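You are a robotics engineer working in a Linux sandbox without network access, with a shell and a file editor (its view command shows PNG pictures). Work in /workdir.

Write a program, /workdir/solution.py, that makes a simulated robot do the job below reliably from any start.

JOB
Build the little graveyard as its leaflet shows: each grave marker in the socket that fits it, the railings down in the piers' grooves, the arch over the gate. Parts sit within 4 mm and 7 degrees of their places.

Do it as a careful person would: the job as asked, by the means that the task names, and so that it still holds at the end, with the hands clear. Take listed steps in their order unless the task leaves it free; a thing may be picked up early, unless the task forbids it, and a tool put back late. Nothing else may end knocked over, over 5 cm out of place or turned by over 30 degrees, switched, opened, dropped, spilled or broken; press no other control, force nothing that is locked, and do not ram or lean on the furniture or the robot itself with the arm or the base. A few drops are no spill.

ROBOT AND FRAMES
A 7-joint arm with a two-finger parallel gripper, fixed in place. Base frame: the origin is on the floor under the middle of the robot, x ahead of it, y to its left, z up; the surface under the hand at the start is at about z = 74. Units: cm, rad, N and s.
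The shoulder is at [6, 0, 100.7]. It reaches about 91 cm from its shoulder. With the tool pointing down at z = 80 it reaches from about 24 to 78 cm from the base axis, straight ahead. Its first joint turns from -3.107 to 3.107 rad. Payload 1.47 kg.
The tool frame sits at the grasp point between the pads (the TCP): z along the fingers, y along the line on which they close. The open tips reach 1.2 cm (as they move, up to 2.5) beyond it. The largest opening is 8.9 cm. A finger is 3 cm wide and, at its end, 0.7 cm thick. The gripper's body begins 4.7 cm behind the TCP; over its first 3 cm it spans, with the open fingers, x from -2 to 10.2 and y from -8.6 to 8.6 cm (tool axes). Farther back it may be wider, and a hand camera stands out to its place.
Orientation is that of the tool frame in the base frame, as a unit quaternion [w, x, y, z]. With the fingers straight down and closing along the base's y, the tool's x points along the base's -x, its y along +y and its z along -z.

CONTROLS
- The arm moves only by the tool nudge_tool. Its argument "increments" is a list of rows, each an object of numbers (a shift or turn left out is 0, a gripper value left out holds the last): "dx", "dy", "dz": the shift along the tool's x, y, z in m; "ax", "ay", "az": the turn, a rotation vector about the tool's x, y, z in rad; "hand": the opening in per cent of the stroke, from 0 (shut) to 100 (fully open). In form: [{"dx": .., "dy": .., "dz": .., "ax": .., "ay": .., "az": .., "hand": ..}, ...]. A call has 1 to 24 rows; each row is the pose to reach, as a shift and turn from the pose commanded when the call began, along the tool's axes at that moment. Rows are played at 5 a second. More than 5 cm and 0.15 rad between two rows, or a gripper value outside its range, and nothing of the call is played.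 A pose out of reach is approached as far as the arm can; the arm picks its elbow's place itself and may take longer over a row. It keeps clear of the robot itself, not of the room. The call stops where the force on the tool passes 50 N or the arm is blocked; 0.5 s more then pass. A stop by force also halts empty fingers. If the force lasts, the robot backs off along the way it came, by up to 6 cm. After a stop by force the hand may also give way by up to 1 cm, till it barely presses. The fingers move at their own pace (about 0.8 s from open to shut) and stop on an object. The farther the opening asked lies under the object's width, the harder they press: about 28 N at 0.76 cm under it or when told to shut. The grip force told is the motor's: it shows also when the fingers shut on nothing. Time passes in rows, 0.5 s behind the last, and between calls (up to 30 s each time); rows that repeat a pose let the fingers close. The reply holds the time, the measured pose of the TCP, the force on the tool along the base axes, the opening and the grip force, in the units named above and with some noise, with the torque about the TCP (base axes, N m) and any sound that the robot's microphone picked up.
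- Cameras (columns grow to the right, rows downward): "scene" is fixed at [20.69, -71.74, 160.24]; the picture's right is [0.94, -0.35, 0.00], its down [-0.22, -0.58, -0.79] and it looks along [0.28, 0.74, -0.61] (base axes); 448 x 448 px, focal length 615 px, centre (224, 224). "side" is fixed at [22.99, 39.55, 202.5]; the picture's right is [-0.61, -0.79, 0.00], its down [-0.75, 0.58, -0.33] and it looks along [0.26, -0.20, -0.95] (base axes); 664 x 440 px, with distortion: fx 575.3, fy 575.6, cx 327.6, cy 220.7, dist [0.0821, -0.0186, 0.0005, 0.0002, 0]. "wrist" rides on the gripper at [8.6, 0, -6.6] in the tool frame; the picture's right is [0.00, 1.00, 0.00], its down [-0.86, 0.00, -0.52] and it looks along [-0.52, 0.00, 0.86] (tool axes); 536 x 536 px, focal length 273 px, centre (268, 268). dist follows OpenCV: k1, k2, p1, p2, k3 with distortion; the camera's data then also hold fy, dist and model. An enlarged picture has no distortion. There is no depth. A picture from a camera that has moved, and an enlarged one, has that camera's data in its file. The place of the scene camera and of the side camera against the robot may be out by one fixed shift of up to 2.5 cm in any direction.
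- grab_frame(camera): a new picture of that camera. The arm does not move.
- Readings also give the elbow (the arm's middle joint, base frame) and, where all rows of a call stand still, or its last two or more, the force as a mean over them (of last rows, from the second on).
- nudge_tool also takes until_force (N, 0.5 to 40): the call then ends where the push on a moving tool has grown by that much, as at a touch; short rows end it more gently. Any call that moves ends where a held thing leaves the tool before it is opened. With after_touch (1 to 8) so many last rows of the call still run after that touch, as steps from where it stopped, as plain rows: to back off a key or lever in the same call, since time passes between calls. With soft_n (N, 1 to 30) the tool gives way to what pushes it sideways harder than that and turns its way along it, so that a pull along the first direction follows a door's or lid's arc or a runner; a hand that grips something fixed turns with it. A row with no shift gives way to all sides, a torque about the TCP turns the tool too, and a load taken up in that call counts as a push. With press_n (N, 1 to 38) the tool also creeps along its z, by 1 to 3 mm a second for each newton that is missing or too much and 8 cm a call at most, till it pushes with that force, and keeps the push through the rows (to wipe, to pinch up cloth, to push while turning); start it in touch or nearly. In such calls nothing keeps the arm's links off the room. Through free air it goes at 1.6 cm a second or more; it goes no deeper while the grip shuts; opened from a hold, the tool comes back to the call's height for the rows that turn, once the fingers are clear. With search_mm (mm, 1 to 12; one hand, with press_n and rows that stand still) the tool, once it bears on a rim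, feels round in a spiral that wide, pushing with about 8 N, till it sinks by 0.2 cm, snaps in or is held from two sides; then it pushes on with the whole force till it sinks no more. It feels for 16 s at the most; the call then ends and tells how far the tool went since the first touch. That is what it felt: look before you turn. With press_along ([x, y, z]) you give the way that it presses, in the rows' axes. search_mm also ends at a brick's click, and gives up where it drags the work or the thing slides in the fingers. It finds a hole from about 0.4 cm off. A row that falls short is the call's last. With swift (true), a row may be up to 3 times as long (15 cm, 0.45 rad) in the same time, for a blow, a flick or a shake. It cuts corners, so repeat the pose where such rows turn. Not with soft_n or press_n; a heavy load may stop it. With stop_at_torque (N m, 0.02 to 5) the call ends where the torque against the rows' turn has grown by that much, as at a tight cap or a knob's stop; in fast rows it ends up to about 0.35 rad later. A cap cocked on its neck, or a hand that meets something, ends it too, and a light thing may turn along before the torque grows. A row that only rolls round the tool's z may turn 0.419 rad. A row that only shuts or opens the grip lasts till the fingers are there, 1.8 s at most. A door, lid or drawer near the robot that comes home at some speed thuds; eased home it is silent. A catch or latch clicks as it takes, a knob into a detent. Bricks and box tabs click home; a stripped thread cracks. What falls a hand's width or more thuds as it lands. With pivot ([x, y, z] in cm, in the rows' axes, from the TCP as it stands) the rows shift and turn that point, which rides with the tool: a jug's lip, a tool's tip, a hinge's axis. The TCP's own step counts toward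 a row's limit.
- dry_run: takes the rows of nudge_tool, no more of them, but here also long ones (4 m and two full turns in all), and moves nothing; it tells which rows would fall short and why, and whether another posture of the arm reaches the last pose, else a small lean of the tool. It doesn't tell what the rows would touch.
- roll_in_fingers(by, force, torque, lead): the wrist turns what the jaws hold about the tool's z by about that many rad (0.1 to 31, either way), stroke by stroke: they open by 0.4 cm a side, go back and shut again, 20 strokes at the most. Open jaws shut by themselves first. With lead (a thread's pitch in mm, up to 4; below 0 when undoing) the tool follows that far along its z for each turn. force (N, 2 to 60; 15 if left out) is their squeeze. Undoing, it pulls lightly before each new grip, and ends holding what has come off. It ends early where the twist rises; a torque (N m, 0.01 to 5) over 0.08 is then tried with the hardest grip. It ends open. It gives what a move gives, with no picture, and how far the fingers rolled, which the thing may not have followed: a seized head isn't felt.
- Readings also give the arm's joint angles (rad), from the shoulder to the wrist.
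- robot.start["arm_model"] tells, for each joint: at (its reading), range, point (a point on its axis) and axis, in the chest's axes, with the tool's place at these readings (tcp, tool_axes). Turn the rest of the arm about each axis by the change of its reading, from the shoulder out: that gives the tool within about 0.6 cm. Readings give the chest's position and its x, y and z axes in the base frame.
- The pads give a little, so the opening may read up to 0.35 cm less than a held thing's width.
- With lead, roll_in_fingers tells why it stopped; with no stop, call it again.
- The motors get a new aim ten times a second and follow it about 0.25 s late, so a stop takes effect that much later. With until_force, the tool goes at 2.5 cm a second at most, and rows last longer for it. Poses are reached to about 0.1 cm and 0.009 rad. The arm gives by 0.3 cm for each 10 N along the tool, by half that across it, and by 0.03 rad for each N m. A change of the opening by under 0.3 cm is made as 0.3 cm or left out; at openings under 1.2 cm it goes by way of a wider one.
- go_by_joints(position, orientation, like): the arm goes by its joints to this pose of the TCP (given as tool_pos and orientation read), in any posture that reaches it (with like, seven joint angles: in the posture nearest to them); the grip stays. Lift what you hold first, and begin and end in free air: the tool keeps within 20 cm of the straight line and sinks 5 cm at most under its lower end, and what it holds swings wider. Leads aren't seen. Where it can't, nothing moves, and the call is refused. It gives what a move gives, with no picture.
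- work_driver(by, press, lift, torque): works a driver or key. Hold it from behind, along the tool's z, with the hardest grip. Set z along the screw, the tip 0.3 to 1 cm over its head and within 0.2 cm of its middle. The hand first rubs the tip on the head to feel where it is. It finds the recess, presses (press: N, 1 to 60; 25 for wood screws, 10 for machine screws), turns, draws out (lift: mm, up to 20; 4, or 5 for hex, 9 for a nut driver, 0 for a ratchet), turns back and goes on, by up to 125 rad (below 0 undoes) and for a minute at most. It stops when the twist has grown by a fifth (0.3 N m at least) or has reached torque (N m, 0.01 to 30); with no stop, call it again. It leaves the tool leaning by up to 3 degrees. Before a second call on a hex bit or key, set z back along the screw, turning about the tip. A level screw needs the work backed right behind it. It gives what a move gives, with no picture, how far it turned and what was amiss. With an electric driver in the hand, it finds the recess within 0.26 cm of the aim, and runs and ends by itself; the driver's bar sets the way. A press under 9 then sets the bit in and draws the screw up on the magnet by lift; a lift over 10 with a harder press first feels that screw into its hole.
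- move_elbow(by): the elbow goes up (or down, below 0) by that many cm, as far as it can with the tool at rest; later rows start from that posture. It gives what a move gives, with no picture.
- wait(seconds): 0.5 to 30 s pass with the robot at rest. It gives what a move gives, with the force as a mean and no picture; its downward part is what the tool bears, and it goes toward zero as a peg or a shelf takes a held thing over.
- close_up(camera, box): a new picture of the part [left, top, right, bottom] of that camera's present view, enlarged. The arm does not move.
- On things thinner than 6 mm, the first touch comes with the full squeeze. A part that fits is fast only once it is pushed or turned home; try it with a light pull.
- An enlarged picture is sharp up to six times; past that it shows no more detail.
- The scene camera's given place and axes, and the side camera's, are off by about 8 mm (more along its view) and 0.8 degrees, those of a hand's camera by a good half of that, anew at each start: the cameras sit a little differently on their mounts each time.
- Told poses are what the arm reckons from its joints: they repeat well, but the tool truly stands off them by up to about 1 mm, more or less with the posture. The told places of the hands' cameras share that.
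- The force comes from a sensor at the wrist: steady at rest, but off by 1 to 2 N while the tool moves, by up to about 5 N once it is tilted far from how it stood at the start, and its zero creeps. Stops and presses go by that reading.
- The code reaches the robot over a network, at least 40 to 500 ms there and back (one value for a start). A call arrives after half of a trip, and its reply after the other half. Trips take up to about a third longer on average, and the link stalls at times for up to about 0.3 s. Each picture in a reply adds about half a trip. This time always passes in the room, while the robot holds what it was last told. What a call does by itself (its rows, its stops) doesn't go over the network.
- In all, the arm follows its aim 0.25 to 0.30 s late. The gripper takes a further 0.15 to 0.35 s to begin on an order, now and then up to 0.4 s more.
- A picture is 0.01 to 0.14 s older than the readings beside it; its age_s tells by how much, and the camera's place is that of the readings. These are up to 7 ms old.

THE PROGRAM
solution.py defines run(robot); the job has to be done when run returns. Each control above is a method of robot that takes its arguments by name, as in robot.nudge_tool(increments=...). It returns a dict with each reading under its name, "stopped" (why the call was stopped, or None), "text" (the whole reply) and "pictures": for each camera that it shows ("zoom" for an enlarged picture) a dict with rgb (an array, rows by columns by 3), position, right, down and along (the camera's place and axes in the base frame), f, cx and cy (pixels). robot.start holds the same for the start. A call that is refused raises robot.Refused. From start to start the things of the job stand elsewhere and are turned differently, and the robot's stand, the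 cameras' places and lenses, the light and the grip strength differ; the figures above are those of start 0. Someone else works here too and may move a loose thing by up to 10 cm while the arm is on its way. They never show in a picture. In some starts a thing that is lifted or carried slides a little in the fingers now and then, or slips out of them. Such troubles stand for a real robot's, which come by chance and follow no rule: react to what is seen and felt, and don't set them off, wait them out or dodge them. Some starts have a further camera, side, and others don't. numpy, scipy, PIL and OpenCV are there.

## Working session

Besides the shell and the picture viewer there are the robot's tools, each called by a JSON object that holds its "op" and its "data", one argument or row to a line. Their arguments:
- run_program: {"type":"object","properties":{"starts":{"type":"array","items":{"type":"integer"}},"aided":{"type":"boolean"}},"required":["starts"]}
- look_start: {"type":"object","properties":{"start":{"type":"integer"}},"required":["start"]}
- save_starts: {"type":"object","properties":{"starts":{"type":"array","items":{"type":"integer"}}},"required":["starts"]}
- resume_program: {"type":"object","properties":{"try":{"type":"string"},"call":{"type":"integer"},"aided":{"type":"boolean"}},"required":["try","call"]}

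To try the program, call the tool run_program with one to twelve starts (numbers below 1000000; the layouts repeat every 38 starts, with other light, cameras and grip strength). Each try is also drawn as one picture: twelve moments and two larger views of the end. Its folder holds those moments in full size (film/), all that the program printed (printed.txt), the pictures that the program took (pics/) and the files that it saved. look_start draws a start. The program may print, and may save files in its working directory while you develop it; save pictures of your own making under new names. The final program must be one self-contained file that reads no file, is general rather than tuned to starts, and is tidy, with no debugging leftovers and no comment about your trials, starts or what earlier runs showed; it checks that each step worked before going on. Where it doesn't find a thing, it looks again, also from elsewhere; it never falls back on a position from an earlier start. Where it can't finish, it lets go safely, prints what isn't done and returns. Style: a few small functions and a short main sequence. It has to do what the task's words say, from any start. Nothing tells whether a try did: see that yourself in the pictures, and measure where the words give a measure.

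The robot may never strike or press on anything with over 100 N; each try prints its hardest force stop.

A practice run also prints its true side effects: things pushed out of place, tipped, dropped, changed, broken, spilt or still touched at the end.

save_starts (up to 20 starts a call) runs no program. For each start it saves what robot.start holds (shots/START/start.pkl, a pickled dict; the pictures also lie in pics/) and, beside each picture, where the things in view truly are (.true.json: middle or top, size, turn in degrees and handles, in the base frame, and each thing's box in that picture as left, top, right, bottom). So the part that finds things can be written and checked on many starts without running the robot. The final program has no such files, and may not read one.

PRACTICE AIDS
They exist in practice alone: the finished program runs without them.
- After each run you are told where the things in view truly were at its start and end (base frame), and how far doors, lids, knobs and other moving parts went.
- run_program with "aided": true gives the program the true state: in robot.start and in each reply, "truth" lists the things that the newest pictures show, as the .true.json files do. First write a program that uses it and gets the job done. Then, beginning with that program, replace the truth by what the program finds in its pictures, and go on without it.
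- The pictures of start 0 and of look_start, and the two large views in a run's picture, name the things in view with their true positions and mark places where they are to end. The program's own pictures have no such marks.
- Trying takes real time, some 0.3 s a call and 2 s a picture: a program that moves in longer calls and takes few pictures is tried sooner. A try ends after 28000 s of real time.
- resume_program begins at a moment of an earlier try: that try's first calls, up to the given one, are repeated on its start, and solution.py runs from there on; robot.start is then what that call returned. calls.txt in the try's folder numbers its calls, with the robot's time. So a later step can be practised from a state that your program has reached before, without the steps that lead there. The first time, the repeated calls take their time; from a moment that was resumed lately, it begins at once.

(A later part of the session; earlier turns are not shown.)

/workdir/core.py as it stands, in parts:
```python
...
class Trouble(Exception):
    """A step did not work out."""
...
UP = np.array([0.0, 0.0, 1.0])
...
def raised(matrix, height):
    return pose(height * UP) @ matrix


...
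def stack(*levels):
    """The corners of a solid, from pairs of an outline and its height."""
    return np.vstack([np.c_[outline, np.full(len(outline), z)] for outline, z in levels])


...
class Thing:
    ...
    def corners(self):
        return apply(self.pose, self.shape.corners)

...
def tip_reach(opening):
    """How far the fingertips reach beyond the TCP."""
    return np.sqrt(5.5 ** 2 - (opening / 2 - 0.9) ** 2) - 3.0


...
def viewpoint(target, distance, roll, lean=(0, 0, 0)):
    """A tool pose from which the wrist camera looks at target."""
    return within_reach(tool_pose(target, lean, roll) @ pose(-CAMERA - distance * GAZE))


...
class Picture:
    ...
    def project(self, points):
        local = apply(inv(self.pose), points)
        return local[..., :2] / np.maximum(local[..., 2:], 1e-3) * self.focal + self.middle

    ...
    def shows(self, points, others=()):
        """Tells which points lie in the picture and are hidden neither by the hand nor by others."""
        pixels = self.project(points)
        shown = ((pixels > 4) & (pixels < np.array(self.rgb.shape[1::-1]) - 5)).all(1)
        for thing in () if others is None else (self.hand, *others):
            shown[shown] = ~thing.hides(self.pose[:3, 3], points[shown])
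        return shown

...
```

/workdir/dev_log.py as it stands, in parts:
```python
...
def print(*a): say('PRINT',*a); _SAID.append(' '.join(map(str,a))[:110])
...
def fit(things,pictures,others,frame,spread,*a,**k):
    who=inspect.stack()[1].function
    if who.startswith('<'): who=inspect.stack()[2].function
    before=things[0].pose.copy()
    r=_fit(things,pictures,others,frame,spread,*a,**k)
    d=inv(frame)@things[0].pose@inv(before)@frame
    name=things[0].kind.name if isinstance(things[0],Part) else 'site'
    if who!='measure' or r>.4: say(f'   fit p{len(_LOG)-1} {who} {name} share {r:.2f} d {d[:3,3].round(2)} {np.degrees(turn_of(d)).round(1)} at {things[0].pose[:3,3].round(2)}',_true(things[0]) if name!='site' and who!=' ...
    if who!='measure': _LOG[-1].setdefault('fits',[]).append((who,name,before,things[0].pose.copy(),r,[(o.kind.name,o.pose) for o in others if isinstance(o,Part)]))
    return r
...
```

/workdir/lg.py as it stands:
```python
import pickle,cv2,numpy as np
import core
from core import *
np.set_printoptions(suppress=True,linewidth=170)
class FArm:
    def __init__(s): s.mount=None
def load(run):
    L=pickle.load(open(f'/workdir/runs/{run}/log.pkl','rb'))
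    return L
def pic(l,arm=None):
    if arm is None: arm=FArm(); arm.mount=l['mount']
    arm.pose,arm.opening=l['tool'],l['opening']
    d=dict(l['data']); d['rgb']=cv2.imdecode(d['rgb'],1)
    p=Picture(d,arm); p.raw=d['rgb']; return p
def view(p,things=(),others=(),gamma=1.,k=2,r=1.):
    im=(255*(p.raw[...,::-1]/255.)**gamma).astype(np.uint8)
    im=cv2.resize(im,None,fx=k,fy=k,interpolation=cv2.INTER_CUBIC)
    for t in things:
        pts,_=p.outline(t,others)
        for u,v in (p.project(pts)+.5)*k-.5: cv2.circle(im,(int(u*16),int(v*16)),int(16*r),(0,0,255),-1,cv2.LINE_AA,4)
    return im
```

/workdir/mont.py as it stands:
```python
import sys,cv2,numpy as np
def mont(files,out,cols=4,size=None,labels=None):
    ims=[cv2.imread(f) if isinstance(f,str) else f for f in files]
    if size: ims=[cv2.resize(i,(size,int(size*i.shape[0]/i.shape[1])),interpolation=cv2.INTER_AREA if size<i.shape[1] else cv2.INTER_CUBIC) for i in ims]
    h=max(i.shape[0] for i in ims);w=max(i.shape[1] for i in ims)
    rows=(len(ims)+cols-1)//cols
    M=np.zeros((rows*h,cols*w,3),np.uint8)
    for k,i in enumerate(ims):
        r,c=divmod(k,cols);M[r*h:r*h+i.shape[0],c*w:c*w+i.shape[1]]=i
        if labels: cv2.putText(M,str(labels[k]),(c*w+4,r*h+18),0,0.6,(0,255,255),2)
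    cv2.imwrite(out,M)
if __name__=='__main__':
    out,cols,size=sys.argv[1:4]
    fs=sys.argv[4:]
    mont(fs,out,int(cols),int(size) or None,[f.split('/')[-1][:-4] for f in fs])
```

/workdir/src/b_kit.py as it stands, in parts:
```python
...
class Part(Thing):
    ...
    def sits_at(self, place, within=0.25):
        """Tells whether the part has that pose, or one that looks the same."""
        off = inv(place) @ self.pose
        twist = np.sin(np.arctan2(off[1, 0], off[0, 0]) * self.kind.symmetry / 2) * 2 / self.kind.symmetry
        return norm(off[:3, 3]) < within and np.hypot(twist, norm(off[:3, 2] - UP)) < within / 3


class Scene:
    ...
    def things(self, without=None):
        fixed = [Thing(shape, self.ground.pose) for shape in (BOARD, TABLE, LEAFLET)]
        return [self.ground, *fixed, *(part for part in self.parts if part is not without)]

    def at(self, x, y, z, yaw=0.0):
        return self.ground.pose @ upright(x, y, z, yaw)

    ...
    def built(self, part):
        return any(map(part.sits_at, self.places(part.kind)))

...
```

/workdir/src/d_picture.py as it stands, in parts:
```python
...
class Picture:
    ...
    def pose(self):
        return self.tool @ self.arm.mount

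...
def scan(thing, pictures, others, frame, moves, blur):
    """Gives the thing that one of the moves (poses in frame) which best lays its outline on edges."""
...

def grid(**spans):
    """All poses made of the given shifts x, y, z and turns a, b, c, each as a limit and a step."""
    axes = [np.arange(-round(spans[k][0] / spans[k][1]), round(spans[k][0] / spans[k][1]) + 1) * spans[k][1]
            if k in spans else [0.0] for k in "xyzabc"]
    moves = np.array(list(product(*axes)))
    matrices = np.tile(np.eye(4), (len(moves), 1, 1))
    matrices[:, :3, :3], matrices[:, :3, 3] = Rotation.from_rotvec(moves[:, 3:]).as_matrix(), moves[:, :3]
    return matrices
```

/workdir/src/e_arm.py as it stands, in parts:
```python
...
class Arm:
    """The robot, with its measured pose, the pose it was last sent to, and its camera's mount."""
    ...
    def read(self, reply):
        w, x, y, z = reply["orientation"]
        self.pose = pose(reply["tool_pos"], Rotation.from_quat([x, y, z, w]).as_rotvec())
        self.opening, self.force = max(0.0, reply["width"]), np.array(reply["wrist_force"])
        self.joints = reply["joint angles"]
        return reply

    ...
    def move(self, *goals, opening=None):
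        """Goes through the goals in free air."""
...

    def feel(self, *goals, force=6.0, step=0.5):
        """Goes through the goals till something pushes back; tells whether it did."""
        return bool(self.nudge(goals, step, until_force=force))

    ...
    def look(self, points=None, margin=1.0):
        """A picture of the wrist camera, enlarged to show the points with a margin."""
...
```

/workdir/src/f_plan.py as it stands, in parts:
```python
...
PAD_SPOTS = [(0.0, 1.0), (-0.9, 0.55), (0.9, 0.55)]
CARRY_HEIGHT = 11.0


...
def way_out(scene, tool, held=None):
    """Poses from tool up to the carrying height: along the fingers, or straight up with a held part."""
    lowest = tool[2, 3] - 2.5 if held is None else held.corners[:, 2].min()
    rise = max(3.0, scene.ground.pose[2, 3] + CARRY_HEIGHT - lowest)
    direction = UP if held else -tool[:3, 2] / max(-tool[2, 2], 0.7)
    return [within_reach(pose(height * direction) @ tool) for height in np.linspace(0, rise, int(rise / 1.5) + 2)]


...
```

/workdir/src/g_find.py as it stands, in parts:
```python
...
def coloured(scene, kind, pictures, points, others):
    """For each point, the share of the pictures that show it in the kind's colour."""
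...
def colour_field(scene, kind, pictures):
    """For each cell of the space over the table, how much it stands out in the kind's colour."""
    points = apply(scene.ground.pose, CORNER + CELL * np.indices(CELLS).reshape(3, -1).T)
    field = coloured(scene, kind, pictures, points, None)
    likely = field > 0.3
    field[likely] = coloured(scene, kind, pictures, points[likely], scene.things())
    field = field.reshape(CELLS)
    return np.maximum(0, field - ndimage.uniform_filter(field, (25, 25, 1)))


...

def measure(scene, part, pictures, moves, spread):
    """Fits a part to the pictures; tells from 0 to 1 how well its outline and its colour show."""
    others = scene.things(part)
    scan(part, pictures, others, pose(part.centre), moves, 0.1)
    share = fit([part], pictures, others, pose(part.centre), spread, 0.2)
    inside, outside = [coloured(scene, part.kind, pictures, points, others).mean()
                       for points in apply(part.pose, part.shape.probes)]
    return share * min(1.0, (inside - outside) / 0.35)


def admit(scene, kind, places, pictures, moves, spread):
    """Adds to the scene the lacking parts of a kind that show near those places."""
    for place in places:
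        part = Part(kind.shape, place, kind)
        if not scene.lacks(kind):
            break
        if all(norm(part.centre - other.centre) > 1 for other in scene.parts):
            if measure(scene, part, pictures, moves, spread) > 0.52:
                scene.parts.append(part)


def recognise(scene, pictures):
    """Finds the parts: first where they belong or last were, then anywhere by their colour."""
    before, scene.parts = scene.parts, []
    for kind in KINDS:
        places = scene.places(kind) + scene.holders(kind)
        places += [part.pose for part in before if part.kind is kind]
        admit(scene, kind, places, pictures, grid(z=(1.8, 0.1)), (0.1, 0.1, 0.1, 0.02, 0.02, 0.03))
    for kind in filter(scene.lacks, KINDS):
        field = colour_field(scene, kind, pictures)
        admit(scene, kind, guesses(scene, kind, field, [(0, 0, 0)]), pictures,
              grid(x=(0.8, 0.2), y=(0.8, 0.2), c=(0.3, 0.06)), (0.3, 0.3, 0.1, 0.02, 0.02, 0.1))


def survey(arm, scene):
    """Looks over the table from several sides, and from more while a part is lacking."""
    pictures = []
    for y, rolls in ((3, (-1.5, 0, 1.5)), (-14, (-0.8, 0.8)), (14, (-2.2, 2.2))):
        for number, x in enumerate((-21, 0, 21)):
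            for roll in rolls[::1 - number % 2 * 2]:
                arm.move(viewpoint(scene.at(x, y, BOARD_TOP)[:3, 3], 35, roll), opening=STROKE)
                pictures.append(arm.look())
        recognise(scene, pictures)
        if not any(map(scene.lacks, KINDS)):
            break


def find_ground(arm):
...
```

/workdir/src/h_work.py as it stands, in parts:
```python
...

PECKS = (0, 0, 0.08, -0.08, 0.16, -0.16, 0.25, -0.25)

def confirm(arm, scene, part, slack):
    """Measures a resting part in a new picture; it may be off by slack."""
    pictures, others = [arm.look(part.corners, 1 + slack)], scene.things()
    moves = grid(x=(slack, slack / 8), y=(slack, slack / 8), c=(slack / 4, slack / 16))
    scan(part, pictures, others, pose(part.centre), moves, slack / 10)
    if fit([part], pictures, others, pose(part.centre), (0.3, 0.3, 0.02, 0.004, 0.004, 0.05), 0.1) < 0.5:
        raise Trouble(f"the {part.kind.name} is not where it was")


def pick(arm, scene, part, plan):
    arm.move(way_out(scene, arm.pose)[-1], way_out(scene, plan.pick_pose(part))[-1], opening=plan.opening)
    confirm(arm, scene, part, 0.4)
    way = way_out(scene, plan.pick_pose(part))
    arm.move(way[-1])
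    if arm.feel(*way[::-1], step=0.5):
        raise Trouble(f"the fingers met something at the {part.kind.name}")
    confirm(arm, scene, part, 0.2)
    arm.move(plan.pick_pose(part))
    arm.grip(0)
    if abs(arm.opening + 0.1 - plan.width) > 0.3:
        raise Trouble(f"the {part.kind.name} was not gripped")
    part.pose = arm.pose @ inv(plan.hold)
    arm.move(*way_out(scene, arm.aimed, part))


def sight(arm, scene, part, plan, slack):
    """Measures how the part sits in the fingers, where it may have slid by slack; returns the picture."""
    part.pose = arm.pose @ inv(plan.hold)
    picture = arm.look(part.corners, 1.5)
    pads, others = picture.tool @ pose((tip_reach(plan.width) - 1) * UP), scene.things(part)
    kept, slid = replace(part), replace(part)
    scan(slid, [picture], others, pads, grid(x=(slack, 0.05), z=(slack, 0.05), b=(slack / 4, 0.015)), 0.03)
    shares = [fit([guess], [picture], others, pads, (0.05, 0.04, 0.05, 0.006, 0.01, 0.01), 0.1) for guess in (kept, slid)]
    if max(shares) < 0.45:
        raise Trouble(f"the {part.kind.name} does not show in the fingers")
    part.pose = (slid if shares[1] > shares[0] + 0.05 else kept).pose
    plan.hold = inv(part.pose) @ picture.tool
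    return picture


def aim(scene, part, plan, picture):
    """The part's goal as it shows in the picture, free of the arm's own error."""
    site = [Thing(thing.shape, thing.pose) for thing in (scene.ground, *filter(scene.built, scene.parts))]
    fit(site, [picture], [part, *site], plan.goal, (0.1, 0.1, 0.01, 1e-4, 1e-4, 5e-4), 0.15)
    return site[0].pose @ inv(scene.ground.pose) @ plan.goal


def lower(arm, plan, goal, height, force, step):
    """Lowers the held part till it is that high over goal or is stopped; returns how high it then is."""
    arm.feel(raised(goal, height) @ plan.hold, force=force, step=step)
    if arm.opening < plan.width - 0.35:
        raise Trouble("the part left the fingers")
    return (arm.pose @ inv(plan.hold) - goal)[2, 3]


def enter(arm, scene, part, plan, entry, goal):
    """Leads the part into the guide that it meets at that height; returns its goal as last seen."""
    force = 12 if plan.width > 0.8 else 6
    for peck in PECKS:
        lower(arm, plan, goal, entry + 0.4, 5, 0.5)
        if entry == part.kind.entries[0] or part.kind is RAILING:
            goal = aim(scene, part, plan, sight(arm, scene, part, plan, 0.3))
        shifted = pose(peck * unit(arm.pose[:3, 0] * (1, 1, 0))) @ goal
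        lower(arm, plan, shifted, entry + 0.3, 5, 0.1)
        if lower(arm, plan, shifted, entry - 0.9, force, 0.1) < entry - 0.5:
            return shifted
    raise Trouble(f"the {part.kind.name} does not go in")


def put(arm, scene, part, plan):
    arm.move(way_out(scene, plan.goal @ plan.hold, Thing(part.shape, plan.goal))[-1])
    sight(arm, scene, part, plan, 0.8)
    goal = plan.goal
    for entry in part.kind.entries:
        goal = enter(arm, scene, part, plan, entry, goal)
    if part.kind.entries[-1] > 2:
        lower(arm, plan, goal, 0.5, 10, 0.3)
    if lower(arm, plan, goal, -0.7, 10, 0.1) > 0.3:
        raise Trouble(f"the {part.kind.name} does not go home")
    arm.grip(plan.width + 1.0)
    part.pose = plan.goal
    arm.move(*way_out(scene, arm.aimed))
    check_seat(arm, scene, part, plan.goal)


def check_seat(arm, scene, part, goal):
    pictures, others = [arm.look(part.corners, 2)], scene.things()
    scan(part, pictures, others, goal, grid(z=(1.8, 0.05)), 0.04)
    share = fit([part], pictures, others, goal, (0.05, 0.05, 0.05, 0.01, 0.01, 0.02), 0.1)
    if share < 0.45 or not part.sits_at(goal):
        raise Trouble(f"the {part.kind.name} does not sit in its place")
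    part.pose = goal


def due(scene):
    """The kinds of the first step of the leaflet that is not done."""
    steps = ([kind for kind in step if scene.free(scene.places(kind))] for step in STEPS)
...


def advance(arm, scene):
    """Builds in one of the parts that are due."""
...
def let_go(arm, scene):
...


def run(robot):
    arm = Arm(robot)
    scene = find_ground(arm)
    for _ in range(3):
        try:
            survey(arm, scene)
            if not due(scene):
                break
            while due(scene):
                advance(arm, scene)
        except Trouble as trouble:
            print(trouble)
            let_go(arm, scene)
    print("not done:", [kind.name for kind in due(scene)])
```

View /workdir/v/a.png

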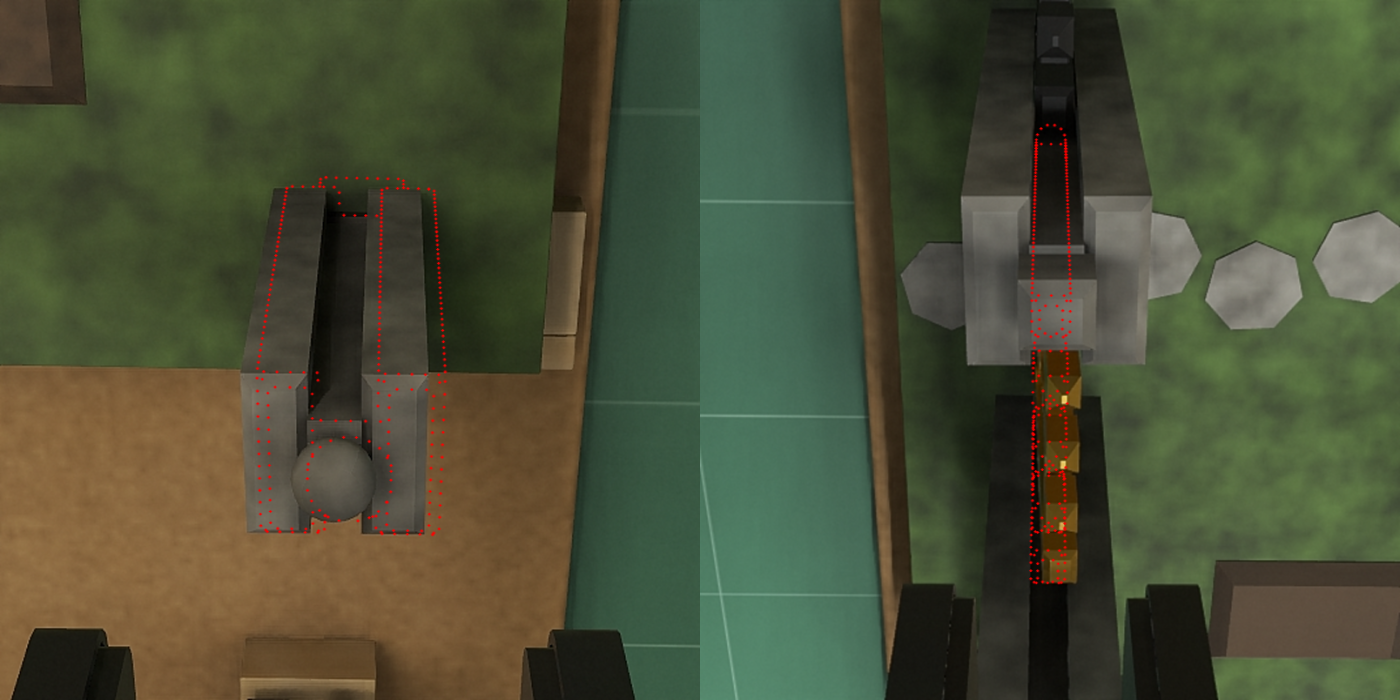

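```bash
cd /workdir && python - <<'E'
import re
def sub(f,a,b):
    s=open(f).read(); assert s.count(a)==1,(f,a,s.count(a)); open(f,'w').write(s.replace(a,b))
sub('src/d_picture.py','''def grid(**spans):''','''def lay(thing, pictures, others, frame, searches, spread, blur):
    """Fits the thing after each search, a set of moves; a later one has to show clearly better.

    Returns the share of the thing's outline that was found.
    """
    best, start = -1.0, thing.pose
    for moves in searches:
        guess = replace(thing, pose=start)
        scan(guess, pictures, others, frame, moves, blur)
        share = fit([guess], pictures, others, frame, spread, 2 * blur + 0.03)
        if share > best + 0.06:
            best, thing.pose = share, guess.pose
    return best


def grid(**spans):''')
sub('src/g_find.py','''    field[likely] = coloured(scene, kind, pictures, points[likely], scene.things())
''','''    chunks = np.array_split(points[likely], 1 + likely.sum() // 20000)
    field[likely] = np.concatenate([coloured(scene, kind, pictures, chunk, scene.things()) for chunk in chunks])
''')
sub('src/g_find.py','''def measure(scene, part, pictures, moves, spread):''','''def measure(scene, part, pictures, searches, spread):''')
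sub('src/g_find.py','''    scan(part, pictures, others, pose(part.centre), moves, 0.1)
    share = fit([part], pictures, others, pose(part.centre), spread, 0.2)
''','''    share = lay(part, pictures, others, pose(part.centre), searches, spread, 0.09)
''')
sub('src/g_find.py','''def admit(scene, kind, places, pictures, moves, spread):''','''def admit(scene, kind, places, pictures, searches, spread, least):''')
sub('src/g_find.py','''measure(scene, part, pictures, moves, spread) > 0.52''','''measure(scene, part, pictures, searches, spread) > least''')
sub('src/g_find.py','''        admit(scene, kind, places, pictures, grid(z=(1.8, 0.1)), (0.1, 0.1, 0.1, 0.02, 0.02, 0.03))
''','''        admit(scene, kind, places, pictures, [grid(), raised(grid(z=(0.7, 0.1)), 1.1)],
              (0.1, 0.1, 0.05, 0.02, 0.02, 0.03), 0.35)
''')
sub('src/g_find.py','''              grid(x=(0.8, 0.2), y=(0.8, 0.2), c=(0.3, 0.06)), (0.3, 0.3, 0.1, 0.02, 0.02, 0.1))''','''              [grid(x=(0.8, 0.2), y=(0.8, 0.2), c=(0.3, 0.06))], (0.3, 0.3, 0.1, 0.02, 0.02, 0.1), 0.52)''')
sub('src/h_work.py','''    pictures, others = [arm.look(part.corners, 1 + slack)], scene.things()
    moves = grid(x=(slack, slack / 8), y=(slack, slack / 8), c=(slack / 4, slack / 16))
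    scan(part, pictures, others, pose(part.centre), moves, slack / 10)
    if fit([part], pictures, others, pose(part.centre), (0.3, 0.3, 0.02, 0.004, 0.004, 0.05), 0.1) < 0.5:
''','''    pictures, spread = [arm.look(part.corners, 1 + slack)], (0.3, 0.3, 0.02, 0.004, 0.004, 0.05)
    moves = grid(x=(slack, slack / 8), y=(slack, slack / 8), c=(slack / 4, slack / 16))
    if lay(part, pictures, scene.things(part), pose(part.centre), [moves], spread, 0.04) < 0.5:
''')
sub('src/h_work.py','''    pads, others = picture.tool @ pose((tip_reach(plan.width) - 1) * UP), scene.things(part)
    kept, slid = replace(part), replace(part)
    scan(slid, [picture], others, pads, grid(x=(slack, 0.05), z=(slack, 0.05), b=(slack / 4, 0.015)), 0.03)
    shares = [fit([guess], [picture], others, pads, (0.05, 0.04, 0.05, 0.006, 0.01, 0.01), 0.1) for guess in (kept, slid)]
    if max(shares) < 0.45:
        raise Trouble(f"the {part.kind.name} does not show in the fingers")
    part.pose = (slid if shares[1] > shares[0] + 0.05 else kept).pose
''','''    pads, spread = picture.tool @ pose((tip_reach(plan.width) - 1) * UP), (0.05, 0.04, 0.05, 0.006, 0.01, 0.01)
    slides = grid(x=(slack / 2, 0.06), z=(slack, 0.06), b=(slack / 7, 0.02))
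    if lay(part, [picture], scene.things(part), pads, [grid(), slides], spread, 0.035) < 0.45:
        raise Trouble(f"the {part.kind.name} does not show in the fingers")
''')
sub('src/h_work.py','''aim(scene, part, plan, sight(arm, scene, part, plan, 0.3))''','''aim(scene, part, plan, sight(arm, scene, part, plan, 0.8))''')
sub('src/h_work.py','''    sight(arm, scene, part, plan, 0.8)
''','''    sight(arm, scene, part, plan, 1.5)
''')
sub('src/h_work.py','''    if lower(arm, plan, goal, -0.7, 10, 0.1) > 0.3:
        raise Trouble(f"the {part.kind.name} does not go home")
''','''    lower(arm, plan, goal, -0.7, 10, 0.1)
''')
sub('src/h_work.py','''    pictures, others = [arm.look(part.corners, 2)], scene.things()
    scan(part, pictures, others, goal, grid(z=(1.8, 0.05)), 0.04)
    share = fit([part], pictures, others, goal, (0.05, 0.05, 0.05, 0.01, 0.01, 0.02), 0.1)
    if share < 0.45 or not part.sits_at(goal):
''','''    pictures, spread = [arm.look(part.corners, 2)], (0.05, 0.05, 0.03, 0.01, 0.01, 0.02)
    beside = grid(x=(0.2, 0.05), y=(0.2, 0.05))
    above = raised(grid(x=(0.1, 0.05), y=(0.1, 0.05), z=(0.7, 0.05)), 1.1)
    if lay(part, pictures, scene.things(part), goal, [beside, above], spread, 0.04) < 0.45 or not part.sits_at(goal, 0.35):
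''')
s=open('src/h_work.py').read()
s=s[:s.index('def run(robot)')]+'''def build(arm, scene):
    for _ in range(ROUNDS):
        try:
            survey(arm, scene)
            if not due(scene):
                return
            while due(scene):
                advance(arm, scene)
        except Trouble as trouble:
            print(trouble)
            let_go(arm, scene)
    raise Trouble("these parts are not in place: " + ", ".join(kind.name for kind in due(scene)))


def run(robot):
    arm = Arm(robot)
    try:
        build(arm, find_ground(arm))
    except Trouble as trouble:
        print("Not done:", trouble)
'''
s=s.replace('PECKS = (','ROUNDS = 10\nPECKS = (')
open('src/h_work.py','w').write(s)
sub('src/f_plan.py','''CARRY_HEIGHT = 11.0
''','')
sub('src/f_plan.py','''    rise = max(3.0, scene.ground.pose[2, 3] + CARRY_HEIGHT - lowest)
''','''    tops = [scene.ground.pose[2, 3] + 9.3] + [part.corners[:, 2].max() for part in scene.parts if scene.built(part)]
    rise = max(3.0, max(tops) + 1.7 - lowest)
''')
sub('src/e_arm.py','''    def feel(self''','''    def travel(self, *goals, opening=None):
        """A long move, after which the elbow is brought back up if it has swung aside."""
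        self.move(*goals, opening=opening)
        if abs(self.joints[2]) > 0.35:
            self.read(self.robot.move_elbow(by=20))
            self.aimed = self.pose
            self.move(goals[-1])

    def feel(self''')
sub('src/h_work.py','arm.move(way_out(scene, arm.pose)[-1], way','arm.travel(way_out(scene, arm.pose)[-1], way')
sub('src/h_work.py','arm.move(way_out(scene, plan.goal @','arm.travel(way_out(scene, plan.goal @')
sub('src/g_find.py','arm.move(viewpoint(scene.at(x, y','arm.travel(viewpoint(scene.at(x, y')
s=open('dev_log.py').read()
s=s.replace('''    if who.startswith('<'): who=inspect.stack()[2].function
''','''    if who=='lay': who=inspect.stack()[2].function
''')
open('dev_log.py','w').write(s)
E
./build.sh dev_log.py && python -c "import solution"
```

```text
(no output)
```

{"op": "run_program", "data": {
  "starts": [6,7,11,13,14,15,16,17],
  "aided": true
}}

```text
start 6: the program ran to its end; ended at 2080 s after 670 calls; force stops 0; side effects: none; picture: runs/014_start6/film.png
truly, at the start (base frame, cm): short corner pier middle [51.3, 37.5, 79.0], turned -90.0 degrees; tall gate pier middle [60.8, 45.5, 80.3], turned 0.0 degrees; tall gate pier middle [60.3, -1.5, 80.3], turned -90.0 degrees; short corner pier middle [51.8, 45.0, 79.0], turned 0.0 degrees; fence railing middle [69.3, 38.5, 77.4], turned -90.0 degrees; fence railing middle [69.3, 26.5, 77.4], turned -90.0 degrees; graveyard gate middle [69.3, 15.5, 78.6], turned -90.0 degrees; gate arch middle [68.0, -1.9, 78.0], turned -25.0 degrees; round headstone middle [72.1, -12.3, 78.3], turned 100.0 degrees; pointed obelisk middle [74.7, 27.5, 79.8], turned 35.0 degrees; grave cross middle [40.8, 4.5, 78.1], turned -51.0 degrees
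truly, at the end (base frame, cm): short corner pier middle [51.3, 37.5, 79.0], turned -90.0 degrees; tall gate pier middle [50.6, 20.6, 81.0], turned 0.0 degrees; tall gate pier middle [63.8, -1.5, 79.6], turned -92.0 degrees; short corner pier middle [51.8, 45.0, 79.0], turned 0.0 degrees; fence railing middle [69.3, 38.5, 77.4], turned -90.0 degrees; fence railing middle [69.3, 26.5, 77.4], turned -90.0 degrees; graveyard gate middle [69.3, 15.5, 78.6], turned -90.0 degrees; gate arch middle [68.2, -1.9, 78.0], turned -25.0 degrees; round headstone middle [60.0, 24.8, 78.9], turned 90.0 degrees; pointed obelisk middle [60.0, 17.0, 80.4], turned 30.0 degrees; grave cross middle [60.0, 9.2, 79.6], turned -90.0 degrees; tea towel middle [54.8, -30.3, 76.0], its own corners [[54.1, -43.5, 74.1], [60.7, -32.1, 74.2], [49.1, -19.8, 74.1], [52.0, -38.7, 75.9]], 23% lying open; graveyard ground middle [55.8, 17.0, 76.2], turned -90.0 degrees; little graveyard board middle [61.8, 17.0, 75.0], turned -90.0 degrees; little graveyard leaflet middle [89.7, 19.4, 87.3], turned -91.0 degrees
survey:11/0; CRO; slide cross [-0.1 -0.1  0.6] [-0.  0. -0.]; OBE; HEA; TAL; a move was stopped: stopped in row 11: the held thing left the tool; the commanded pose is now the measured on; survey:11/3; TAL; a move was stopped: stopped in row 12: the held thing left the tool; the commanded pose is now the measured on; survey:10/3; survey:10/3; survey:10/3; no part that is due can be taken; survey:10/3; survey:10/3; survey:10/3; no part that is due can be taken; survey:10/3; survey:10/3; survey:10/3; no part that is due can be taken; survey:10/3; survey:10/3; survey:10/3; no part that is due can be taken; survey:10/3; survey:10/3; survey:10/3; no part that is due can be taken; survey:10/3; survey:10/3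; survey:10/3; no part that is due can be taken; survey:10/3; survey:10/3; survey:10/3; TAL; rim1.5; no part that is due can be taken; survey:10/4; survey:10/4; survey:10/4; no part that is due can be taken; Not done: these parts are not in place: tall pier [1310s]

start 7: the program ran to its end; ended at 855 s after 394 calls; force stops 0; side effects: none; picture: runs/014_start7/film.png
truly, at the start (base frame, cm): short corner pier middle [56.3, 2.5, 79.0], turned -90.0 degrees; tall gate pier middle [65.8, 10.5, 80.3], turned 0.0 degrees; tall gate pier middle [65.3, -36.5, 80.3], turned -90.0 degrees; short corner pier middle [56.8, 10.0, 79.0], turned 0.0 degrees; fence railing middle [74.3, 3.5, 77.4], turned -90.0 degrees; fence railing middle [74.3, -8.5, 77.4], turned -90.0 degrees; graveyard gate middle [74.3, -19.5, 78.6], turned -90.0 degrees; gate arch middle [72.8, -39.8, 78.0], turned -48.0 degrees; round headstone middle [67.5, -50.0, 78.3], turned -4.0 degrees; pointed obelisk middle [71.1, -0.3, 79.8], turned -2.0 degrees; grave cross middle [57.0, -47.7, 79.0], turned 60.0 degrees; graveyard ground middle [60.8, -18.0, 76.2], turned -90.0 degrees; little graveyard board middle [66.8, -18.0, 75.0], turned -90.0 degrees
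truly, at the end (base frame, cm): short corner pier middle [55.6, -29.2, 79.6], turned 90.0 degrees; tall gate pier middle [55.6, -14.4, 81.0], turned -92.0 degrees; tall gate pier middle [55.6, -21.6, 81.0], turned -90.0 degrees; short corner pier middle [55.6, -6.8, 79.6], turned -90.0 degrees; fence railing middle [55.6, -10.5, 79.6], turned -90.0 degrees; fence railing middle [55.6, -25.4, 79.6], turned 90.0 degrees; graveyard gate middle [55.7, -18.0, 79.6], turned -90.0 degrees; gate arch middle [55.6, -18.0, 88.7], turned -90.0 degrees; round headstone middle [65.0, -10.2, 78.9], turned -90.0 degrees; pointed obelisk middle [65.0, -18.0, 80.4], turned -30.0 degrees; grave cross middle [65.0, -25.8, 79.6], turned -89.0 degrees; tea towel middle [59.8, -65.3, 76.0], its own corners [[59.1, -78.6, 74.1], [65.7, -67.1, 74.2], [54.1, -54.8, 74.1], [57.0, -73.8, 75.9]], 23% lying open; graveyard ground middle [60.8, -18.0, 76.2], turned -90.0 degrees; little graveyard board middle [66.8, -18.0, 75.0], turned -90.0 degrees
survey:11/0; CRO; OBE; HEA; slide headstone [-0.7 -0.   0.9] [ 0.  2. -0.]; TAL; TAL; a move was stopped: stopped in row 8: the held thing left the tool; the commanded pose is now the measured one; survey:11/4; TAL; SHO; SHO; rim1.4; RAI; RAI; GAT; slide gate [-0.4 -0.   0.6] [ 0. -2.  1.]; rim1.0; rim1.0; rim1.0; rim1.0; rim0.9; rim1.0; rim1.0; rim1.0; the gate does not go in; survey:11/9; GAT; ARC; survey:11/11 [481s]

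start 11: the program ran to its end; ended at 692 s after 300 calls; force stops 0; side effects: none; picture: runs/014_start11/film.png
truly, at the start (base frame, cm): short corner pier middle [51.3, 17.5, 79.0], turned -90.0 degrees; tall gate pier middle [60.8, 25.5, 80.3], turned 0.0 degrees; tall gate pier middle [60.3, -21.5, 80.3], turned -90.0 degrees; short corner pier middle [51.8, 25.0, 79.0], turned 0.0 degrees; fence railing middle [69.3, 18.5, 77.4], turned -90.0 degrees; fence railing middle [69.3, 6.5, 77.4], turned -90.0 degrees; graveyard gate middle [69.3, -4.5, 78.6], turned -90.0 degrees; gate arch middle [68.9, -20.6, 78.0], turned -161.0 degrees; round headstone middle [70.2, -32.3, 78.3], turned -135.0 degrees; pointed obelisk middle [73.7, 9.1, 79.8], turned 60.0 degrees; grave cross middle [48.0, -33.7, 79.0], turned -117.0 degrees; graveyard ground middle [55.8, -3.0, 76.2], turned -90.0 degrees; little graveyard board middle [61.8, -3.0, 75.0], turned -90.0 degrees
truly, at the end (base frame, cm): short corner pier middle [50.7, -14.2, 79.6], turned -90.0 degrees; tall gate pier middle [50.7, 0.6, 81.0], turned -91.0 degrees; tall gate pier middle [50.7, -6.6, 81.0], turned -90.0 degrees; short corner pier middle [50.6, 8.2, 79.6], turned -90.0 degrees; fence railing middle [50.7, 4.5, 79.6], turned -90.0 degrees; fence railing middle [50.7, -10.5, 79.6], turned -89.0 degrees; graveyard gate middle [50.6, -3.0, 79.6], turned -90.0 degrees; gate arch middle [50.6, -3.1, 88.7], turned 90.0 degrees; round headstone middle [60.0, 4.8, 78.9], turned 89.0 degrees; pointed obelisk middle [60.1, -3.0, 80.4], turned 30.0 degrees; grave cross middle [60.1, -10.8, 79.6], turned 90.0 degrees; tea towel middle [54.8, -50.3, 76.0], its own corners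 [[54.1, -63.6, 74.1], [60.7, -52.1, 74.2], [49.1, -39.8, 74.1], [52.0, -58.8, 75.9]], 23% lying open; graveyard ground middle [55.8, -3.0, 76.2], turned -90.0 degrees; little graveyard board middle [61.8, -3.0, 75.0], turned -90.0 degrees
survey:11/0; CRO; slide cross [-0.3 -0.   0. ] [ 0.  1. -0.]; OBE; HEA; TAL; rim1.4; TAL; SHO; SHO; RAI; RAI; GAT; rim1.1; ARC; survey:11/11 [378s]

start 13: the program ran to its end; ended at 665 s after 289 calls; force stops 0; side effects: none; picture: runs/014_start13/film.png
truly, at the start (base frame, cm): short corner pier middle [51.3, 7.5, 79.0], turned -90.0 degrees; tall gate pier middle [60.8, 15.5, 80.3], turned 0.0 degrees; tall gate pier middle [60.3, -31.5, 80.3], turned -90.0 degrees; short corner pier middle [51.8, 15.0, 79.0], turned 0.0 degrees; fence railing middle [69.3, 8.5, 77.4], turned -90.0 degrees; fence railing middle [69.3, -3.5, 77.4], turned -90.0 degrees; graveyard gate middle [69.3, -14.5, 78.6], turned -90.0 degrees; gate arch middle [70.5, -25.3, 78.0], turned -117.0 degrees; round headstone middle [57.1, -41.7, 78.3], turned -22.0 degrees; pointed obelisk middle [58.3, 3.8, 79.8], turned -8.0 degrees; grave cross middle [36.1, -10.8, 78.1], turned -90.0 degrees
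truly, at the end (base frame, cm): short corner pier middle [50.7, -24.2, 79.6], turned 90.0 degrees; tall gate pier middle [50.7, -9.4, 81.0], turned -90.0 degrees; tall gate pier middle [50.6, -16.6, 81.0], turned -90.0 degrees; short corner pier middle [50.7, -1.8, 79.6], turned -90.0 degrees; fence railing middle [50.7, -5.5, 79.6], turned -90.0 degrees; fence railing middle [50.6, -20.4, 79.6], turned 91.0 degrees; graveyard gate middle [50.7, -13.0, 79.6], turned -90.0 degrees; gate arch middle [50.7, -13.0, 88.7], turned 90.0 degrees; round headstone middle [60.0, -5.2, 78.9], turned -91.0 degrees; pointed obelisk middle [60.0, -13.0, 80.4], turned -30.0 degrees; grave cross middle [60.1, -20.8, 79.6], turned -90.0 degrees; tea towel middle [54.8, -60.3, 76.0], its own corners [[54.2, -73.5, 74.1], [60.8, -62.1, 74.2], [49.1, -49.8, 74.1], [52.1, -68.7, 75.9]], 23% lying open; graveyard ground middle [55.8, -13.0, 76.2], turned -90.0 degrees; little graveyard board middle [61.8, -13.0, 75.0], turned -90.0 degrees; little graveyard leaflet middle [88.5, -18.7, 87.3], turned -89.0 degrees
survey:11/0; CRO; OBE; HEA; TAL; rim1.4; TAL; SHO; slide short pier [-0.2 -0.   0.1] [-0.  1.  0.]; SHO; RAI; RAI; GAT; ARC; survey:11/11 [374s]

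start 14: the program ran to its end; ended at 2318 s after 767 calls; force stops 0; side effects: none; picture: runs/014_start14/film.png
truly, at the start (base frame, cm): short corner pier middle [51.3, 17.5, 79.0], turned -90.0 degrees; tall gate pier middle [60.8, 25.5, 80.3], turned 0.0 degrees; tall gate pier middle [60.3, -21.5, 80.3], turned -90.0 degrees; short corner pier middle [51.8, 25.0, 79.0], turned 0.0 degrees; fence railing middle [69.3, 18.5, 77.4], turned -90.0 degrees; fence railing middle [69.3, 6.5, 77.4], turned -90.0 degrees; graveyard gate middle [69.3, -4.5, 78.6], turned -90.0 degrees; gate arch middle [76.1, -22.8, 78.0], turned -84.0 degrees; round headstone middle [70.7, -32.3, 78.3], turned -6.0 degrees; pointed obelisk middle [73.7, 4.8, 79.8], turned 64.0 degrees; grave cross middle [46.9, -33.4, 79.0], turned -16.0 degrees; graveyard ground middle [55.8, -3.0, 76.2], turned -90.0 degrees; little graveyard board middle [61.8, -3.0, 75.0], turned -90.0 degrees
truly, at the end (base frame, cm): short corner pier middle [50.6, -14.2, 79.6], turned -90.0 degrees; tall gate pier middle [50.6, 0.6, 81.0], turned -89.0 degrees; tall gate pier middle [50.6, -6.6, 81.0], turned -90.0 degrees; short corner pier middle [50.6, 8.2, 79.6], turned -90.0 degrees; fence railing middle [61.3, 15.6, 76.3], turned -93.0 degrees; fence railing middle [50.6, 4.5, 79.6], turned -91.0 degrees; graveyard gate middle [69.3, -4.5, 78.6], turned -90.0 degrees; gate arch middle [76.1, -22.8, 78.0], turned -84.0 degrees; round headstone middle [60.0, 4.8, 78.9], turned -91.0 degrees; pointed obelisk middle [60.0, -3.0, 80.4], turned 30.0 degrees; grave cross middle [60.0, -10.8, 79.6], turned -90.0 degrees; tea towel middle [54.8, -50.3, 76.0], its own corners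 [[54.2, -63.5, 74.1], [60.8, -52.1, 74.2], [49.1, -39.8, 74.1], [52.1, -58.7, 75.9]], 23% lying open; graveyard ground middle [55.8, -3.0, 76.2], turned -90.0 degrees; little graveyard board middle [61.8, -3.0, 75.0], turned -90.0 degrees; little graveyard leaflet middle [89.9, -5.6, 87.3], turned -89.0 degrees
survey:11/0; CRO; OBE; HEA; TAL; TAL; SHO; a move was stopped: stopped in row 7: the held thing left the tool; the commanded pose is now the measured one; survey:11/5; SHO; slide short pier [-0.1  0.   0.3] [0. 1. 0.]; SHO; RAI; a move was stopped: stopped in row 6: the held thing left the tool; the commanded pose is now the measured one; survey:10/7; survey:10/7; survey:10/7; RAI; no part that is due can be taken; survey:10/8; survey:10/8; survey:10/8; no part that is due can be taken; survey:10/8; survey:10/8; survey:10/8; no part that is due can be taken; survey:10/8; survey:10/8; survey:10/8; no part that is due can be taken; survey:10/8; survey:10/8; survey:10/8; no part that is due can be taken; survey:10/8; survey:10/8; survey:10/8; no part that is due can be taken; survey:10/8; survey:10/8; survey:10/8; no part that is due can be taken; survey:10/8; survey:10/8; survey:10/8; no part that is due can be taken; Not done: these parts are not in place: railing [1376s]

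start 15: the program ran to its end; ended at 760 s after 357 calls; force stops 0; side effects: none; picture: runs/014_start15/film.png
truly, at the start (base frame, cm): short corner pier middle [51.3, 37.5, 79.0], turned -90.0 degrees; tall gate pier middle [60.8, 45.5, 80.3], turned 0.0 degrees; tall gate pier middle [60.3, -1.5, 80.3], turned -90.0 degrees; short corner pier middle [51.8, 45.0, 79.0], turned 0.0 degrees; fence railing middle [69.3, 38.5, 77.4], turned -90.0 degrees; fence railing middle [69.3, 26.5, 77.4], turned -90.0 degrees; graveyard gate middle [69.3, 15.5, 78.6], turned -90.0 degrees; gate arch middle [73.8, 0.8, 78.0], turned 123.0 degrees; round headstone middle [72.7, -9.8, 78.3], turned -105.0 degrees; pointed obelisk middle [62.7, 38.3, 79.8], turned -42.0 degrees; grave cross middle [40.7, 10.0, 78.1], turned -180.0 degrees; graveyard ground middle [55.8, 17.0, 76.2], turned -90.0 degrees; little graveyard board middle [61.8, 17.0, 75.0], turned -90.0 degrees
truly, at the end (base frame, cm): short corner pier middle [50.7, 5.8, 79.6], turned -90.0 degrees; tall gate pier middle [50.6, 20.6, 81.0], turned 88.0 degrees; tall gate pier middle [50.7, 13.4, 81.0], turned -90.0 degrees; short corner pier middle [50.6, 28.3, 79.6], turned 90.0 degrees; fence railing middle [50.7, 9.7, 79.6], turned -90.0 degrees; fence railing middle [50.7, 24.5, 79.6], turned -90.0 degrees; graveyard gate middle [50.6, 17.0, 79.6], turned -90.0 degrees; gate arch middle [50.6, 17.0, 88.7], turned 90.0 degrees; round headstone middle [60.0, 24.8, 78.9], turned 90.0 degrees; pointed obelisk middle [60.1, 17.0, 80.4], turned -30.0 degrees; grave cross middle [60.0, 9.2, 79.6], turned 89.0 degrees; tea towel middle [54.8, -30.3, 76.0], its own corners [[54.1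, -43.5, 74.1], [60.7, -32.1, 74.2], [49.1, -19.8, 74.1], [52.0, -38.7, 75.9]], 23% lying open; graveyard ground middle [55.8, 17.0, 76.2], turned -90.0 degrees; little graveyard board middle [61.8, 17.0, 75.0], turned -90.0 degrees
survey:11/0; CRO; OBE; a move was stopped: stopped in row 6: the held thing left the tool; the commanded pose is now the measured one; survey:11/1; OBE; HEA; slide headstone [-0.4  0.   0.6] [-0.  2. -1.]; slide headstone [-0.1  0.   0.3] [-0.  2. -0.]; TAL; a move was stopped: stopped in row 12: the held thing left the tool; the commanded pose is now the measured on; survey:11/3; TAL; TAL; SHO; SHO; slide short pier [-0.3  0.   0.5] [-0.  1.  0.]; RAI; RAI; GAT; rim1.1; ARC; survey:11/11 [426s]

start 16: the program ran to its end; ended at 620 s after 291 calls; force stops 0; side effects: none; picture: runs/014_start16/film.png
truly, at the start (base frame, cm): short corner pier middle [51.3, 17.5, 79.0], turned -90.0 degrees; tall gate pier middle [60.8, 25.5, 80.3], turned 0.0 degrees; tall gate pier middle [60.3, -21.5, 80.3], turned -90.0 degrees; short corner pier middle [51.8, 25.0, 79.0], turned 0.0 degrees; fence railing middle [69.3, 18.5, 77.4], turned -90.0 degrees; fence railing middle [69.3, 6.5, 77.4], turned -90.0 degrees; graveyard gate middle [69.3, -4.5, 78.6], turned -90.0 degrees; gate arch middle [71.9, -12.7, 78.0], turned 143.0 degrees; round headstone middle [61.5, -26.3, 78.3], turned -34.0 degrees; pointed obelisk middle [74.1, 6.8, 79.8], turned 70.0 degrees; grave cross middle [49.0, -29.3, 79.0], turned -159.0 degrees; graveyard ground middle [55.8, -3.0, 76.2], turned -90.0 degrees; little graveyard board middle [61.8, -3.0, 75.0], turned -90.0 degrees
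truly, at the end (base frame, cm): short corner pier middle [50.7, -14.2, 79.6], turned -90.0 degrees; tall gate pier middle [50.6, 0.6, 81.0], turned -91.0 degrees; tall gate pier middle [50.6, -6.6, 81.0], turned -90.0 degrees; short corner pier middle [50.6, 8.2, 79.6], turned -90.0 degrees; fence railing middle [50.6, 4.5, 79.6], turned -90.0 degrees; fence railing middle [50.6, -10.3, 79.6], turned -90.0 degrees; graveyard gate middle [50.7, -3.0, 79.6], turned -90.0 degrees; gate arch middle [50.6, -3.0, 88.7], turned 90.0 degrees; round headstone middle [60.0, 4.8, 78.9], turned -89.0 degrees; pointed obelisk middle [60.1, -3.0, 80.4], turned 30.0 degrees; grave cross middle [60.0, -10.8, 79.6], turned 90.0 degrees; tea towel middle [54.8, -50.3, 76.0], its own corners [[54.2, -63.5, 74.1], [60.8, -52.1, 74.2], [49.1, -39.8, 74.1], [52.1, -58.7, 75.9]], 23% lying open; graveyard ground middle [55.8, -3.0, 76.2], turned -90.0 degrees; little graveyard board middle [61.8, -3.0, 75.0], turned -90.0 degrees
survey:11/0; CRO; OBE; slide obelisk [-0.1 -0.   0.3] [ 0.  0. -0.]; HEA; slide headstone [-0.3 -0.   1.1] [ 0. -0.  0.]; slide headstone [ 0.3 -0.   0.2] [-0. -1.  0.]; TAL; TAL; rim1.5; SHO; SHO; RAI; RAI; GAT; ARC; survey:11/11 [359s]

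start 17: the program ran to its end; ended at 600 s after 284 calls; force stops 0; side effects: none; picture: runs/014_start17/film.png
truly, at the start (base frame, cm): short corner pier middle [51.3, 27.5, 79.0], turned -90.0 degrees; tall gate pier middle [60.8, 35.5, 80.3], turned 0.0 degrees; tall gate pier middle [60.3, -11.5, 80.3], turned -90.0 degrees; short corner pier middle [51.8, 35.0, 79.0], turned 0.0 degrees; fence railing middle [69.3, 28.5, 77.4], turned -90.0 degrees; fence railing middle [69.3, 16.5, 77.4], turned -90.0 degrees; graveyard gate middle [69.3, 5.5, 78.6], turned -90.0 degrees; gate arch middle [70.2, -0.9, 78.0], turned -173.0 degrees; round headstone middle [65.7, -20.5, 78.3], turned 20.0 degrees; pointed obelisk middle [72.9, 9.2, 79.8], turned -32.0 degrees; grave cross middle [37.5, 11.4, 78.1], turned 66.0 degrees; tea towel middle [54.8, -40.3, 76.0], its own corners [[54.1, -53.5, 74.1], [60.7, -42.1, 74.2], [49.1, -29.8, 74.1], [52.1, -48.7, 75.9]], 23% lying open; graveyard ground middle [55.8, 7.0, 76.2], turned -90.0 degrees
truly, at the end (base frame, cm): short corner pier middle [50.6, -4.2, 79.6], turned -88.0 degrees; tall gate pier middle [50.6, 10.7, 81.0], turned -90.0 degrees; tall gate pier middle [50.6, 3.4, 81.0], turned -90.0 degrees; short corner pier middle [50.6, 18.2, 79.6], turned -90.0 degrees; fence railing middle [50.6, 14.5, 79.6], turned -91.0 degrees; fence railing middle [50.6, -0.4, 79.6], turned -91.0 degrees; graveyard gate middle [50.6, 7.0, 79.6], turned -90.0 degrees; gate arch middle [50.7, 7.0, 88.7], turned 90.0 degrees; round headstone middle [60.0, 14.8, 78.9], turned -90.0 degrees; pointed obelisk middle [60.0, 7.0, 80.4], turned -30.0 degrees; grave cross middle [60.0, -0.8, 79.6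], turned -91.0 degrees; tea towel middle [54.8, -40.3, 76.0], its own corners [[54.1, -53.5, 74.1], [60.7, -42.1, 74.2], [49.1, -29.8, 74.1], [52.1, -48.7, 75.9]], 23% lying open; graveyard ground middle [55.8, 7.0, 76.2], turned -90.0 degrees; little graveyard board middle [61.8, 7.0, 75.0], turned -90.0 degrees
survey:11/0; CRO; OBE; HEA; TAL; TAL; SHO; SHO; RAI; RAI; GAT; ARC; survey:11/11 [362s]
```

```bash
cd /workdir && cat > t14.py <<'E'
from lg import *
from mont import mont
import sys
run=sys.argv[1]; pt=np.array(list(map(float,sys.argv[2].split(',')))); lo,hi=map(int,sys.argv[3:5])
L=load(run); ims=[]; lab=[]
for i in range(lo,hi):
    p=pic(L[i])
    if p.shows(pt[None])[0]:
        u,v=p.project(pt[None])[0]; r=7*p.focal/norm(pt-p.pose[:3,3])
        M=np.array([[175/r,0,175-u*175/r],[0,175/r,175-v*175/r]])
        ims.append(cv2.warpAffine(p.raw[...,::-1],M,(350,350),flags=cv2.INTER_CUBIC)); lab.append(i)
print([t for t in L[hi-1]['truth'] if norm(np.array(t['centre'])-pt)<1])
mont(ims[:8],sys.argv[5],4,None,lab)
E
grep -n "FOUND cross" -B1 runs/014_start6/log.txt | grep fit | head -5 | cut -c1-60;  grep -n "FOUND cross" -B1 runs/014_start14/log.txt | grep fit | head -5| cut -c1-60
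```

```text
191-   fit p42 measure tall pier share 0.65 d [ 0.05 -0.05 -
245-   fit p53 measure arch share 0.62 d [ 0.16 -0.01 -0.35]
284-   fit p59 measure arch share 0.60 d [-0.01  0.03 -0.36]
324-   fit p65 measure arch share 0.58 d [-0.03 -0.01 -0.37]
369-   fit p74 measure arch share 0.61 d [ 0.05 -0.03 -0.39]
248-   fit p52 measure arch share 0.73 d [-0.01  0.09 -0.28]
372-   fit p73 measure railing share 0.44 d [-0.03 -0.04  0.
418-   fit p79 measure railing share 0.52 d [-0.03  0.   -0.
467-   fit p85 measure railing share 0.40 d [ 0.08  0.03 -0.
562-   fit p100 measure railing share 0.41 d [-0.04  0.01  0
```

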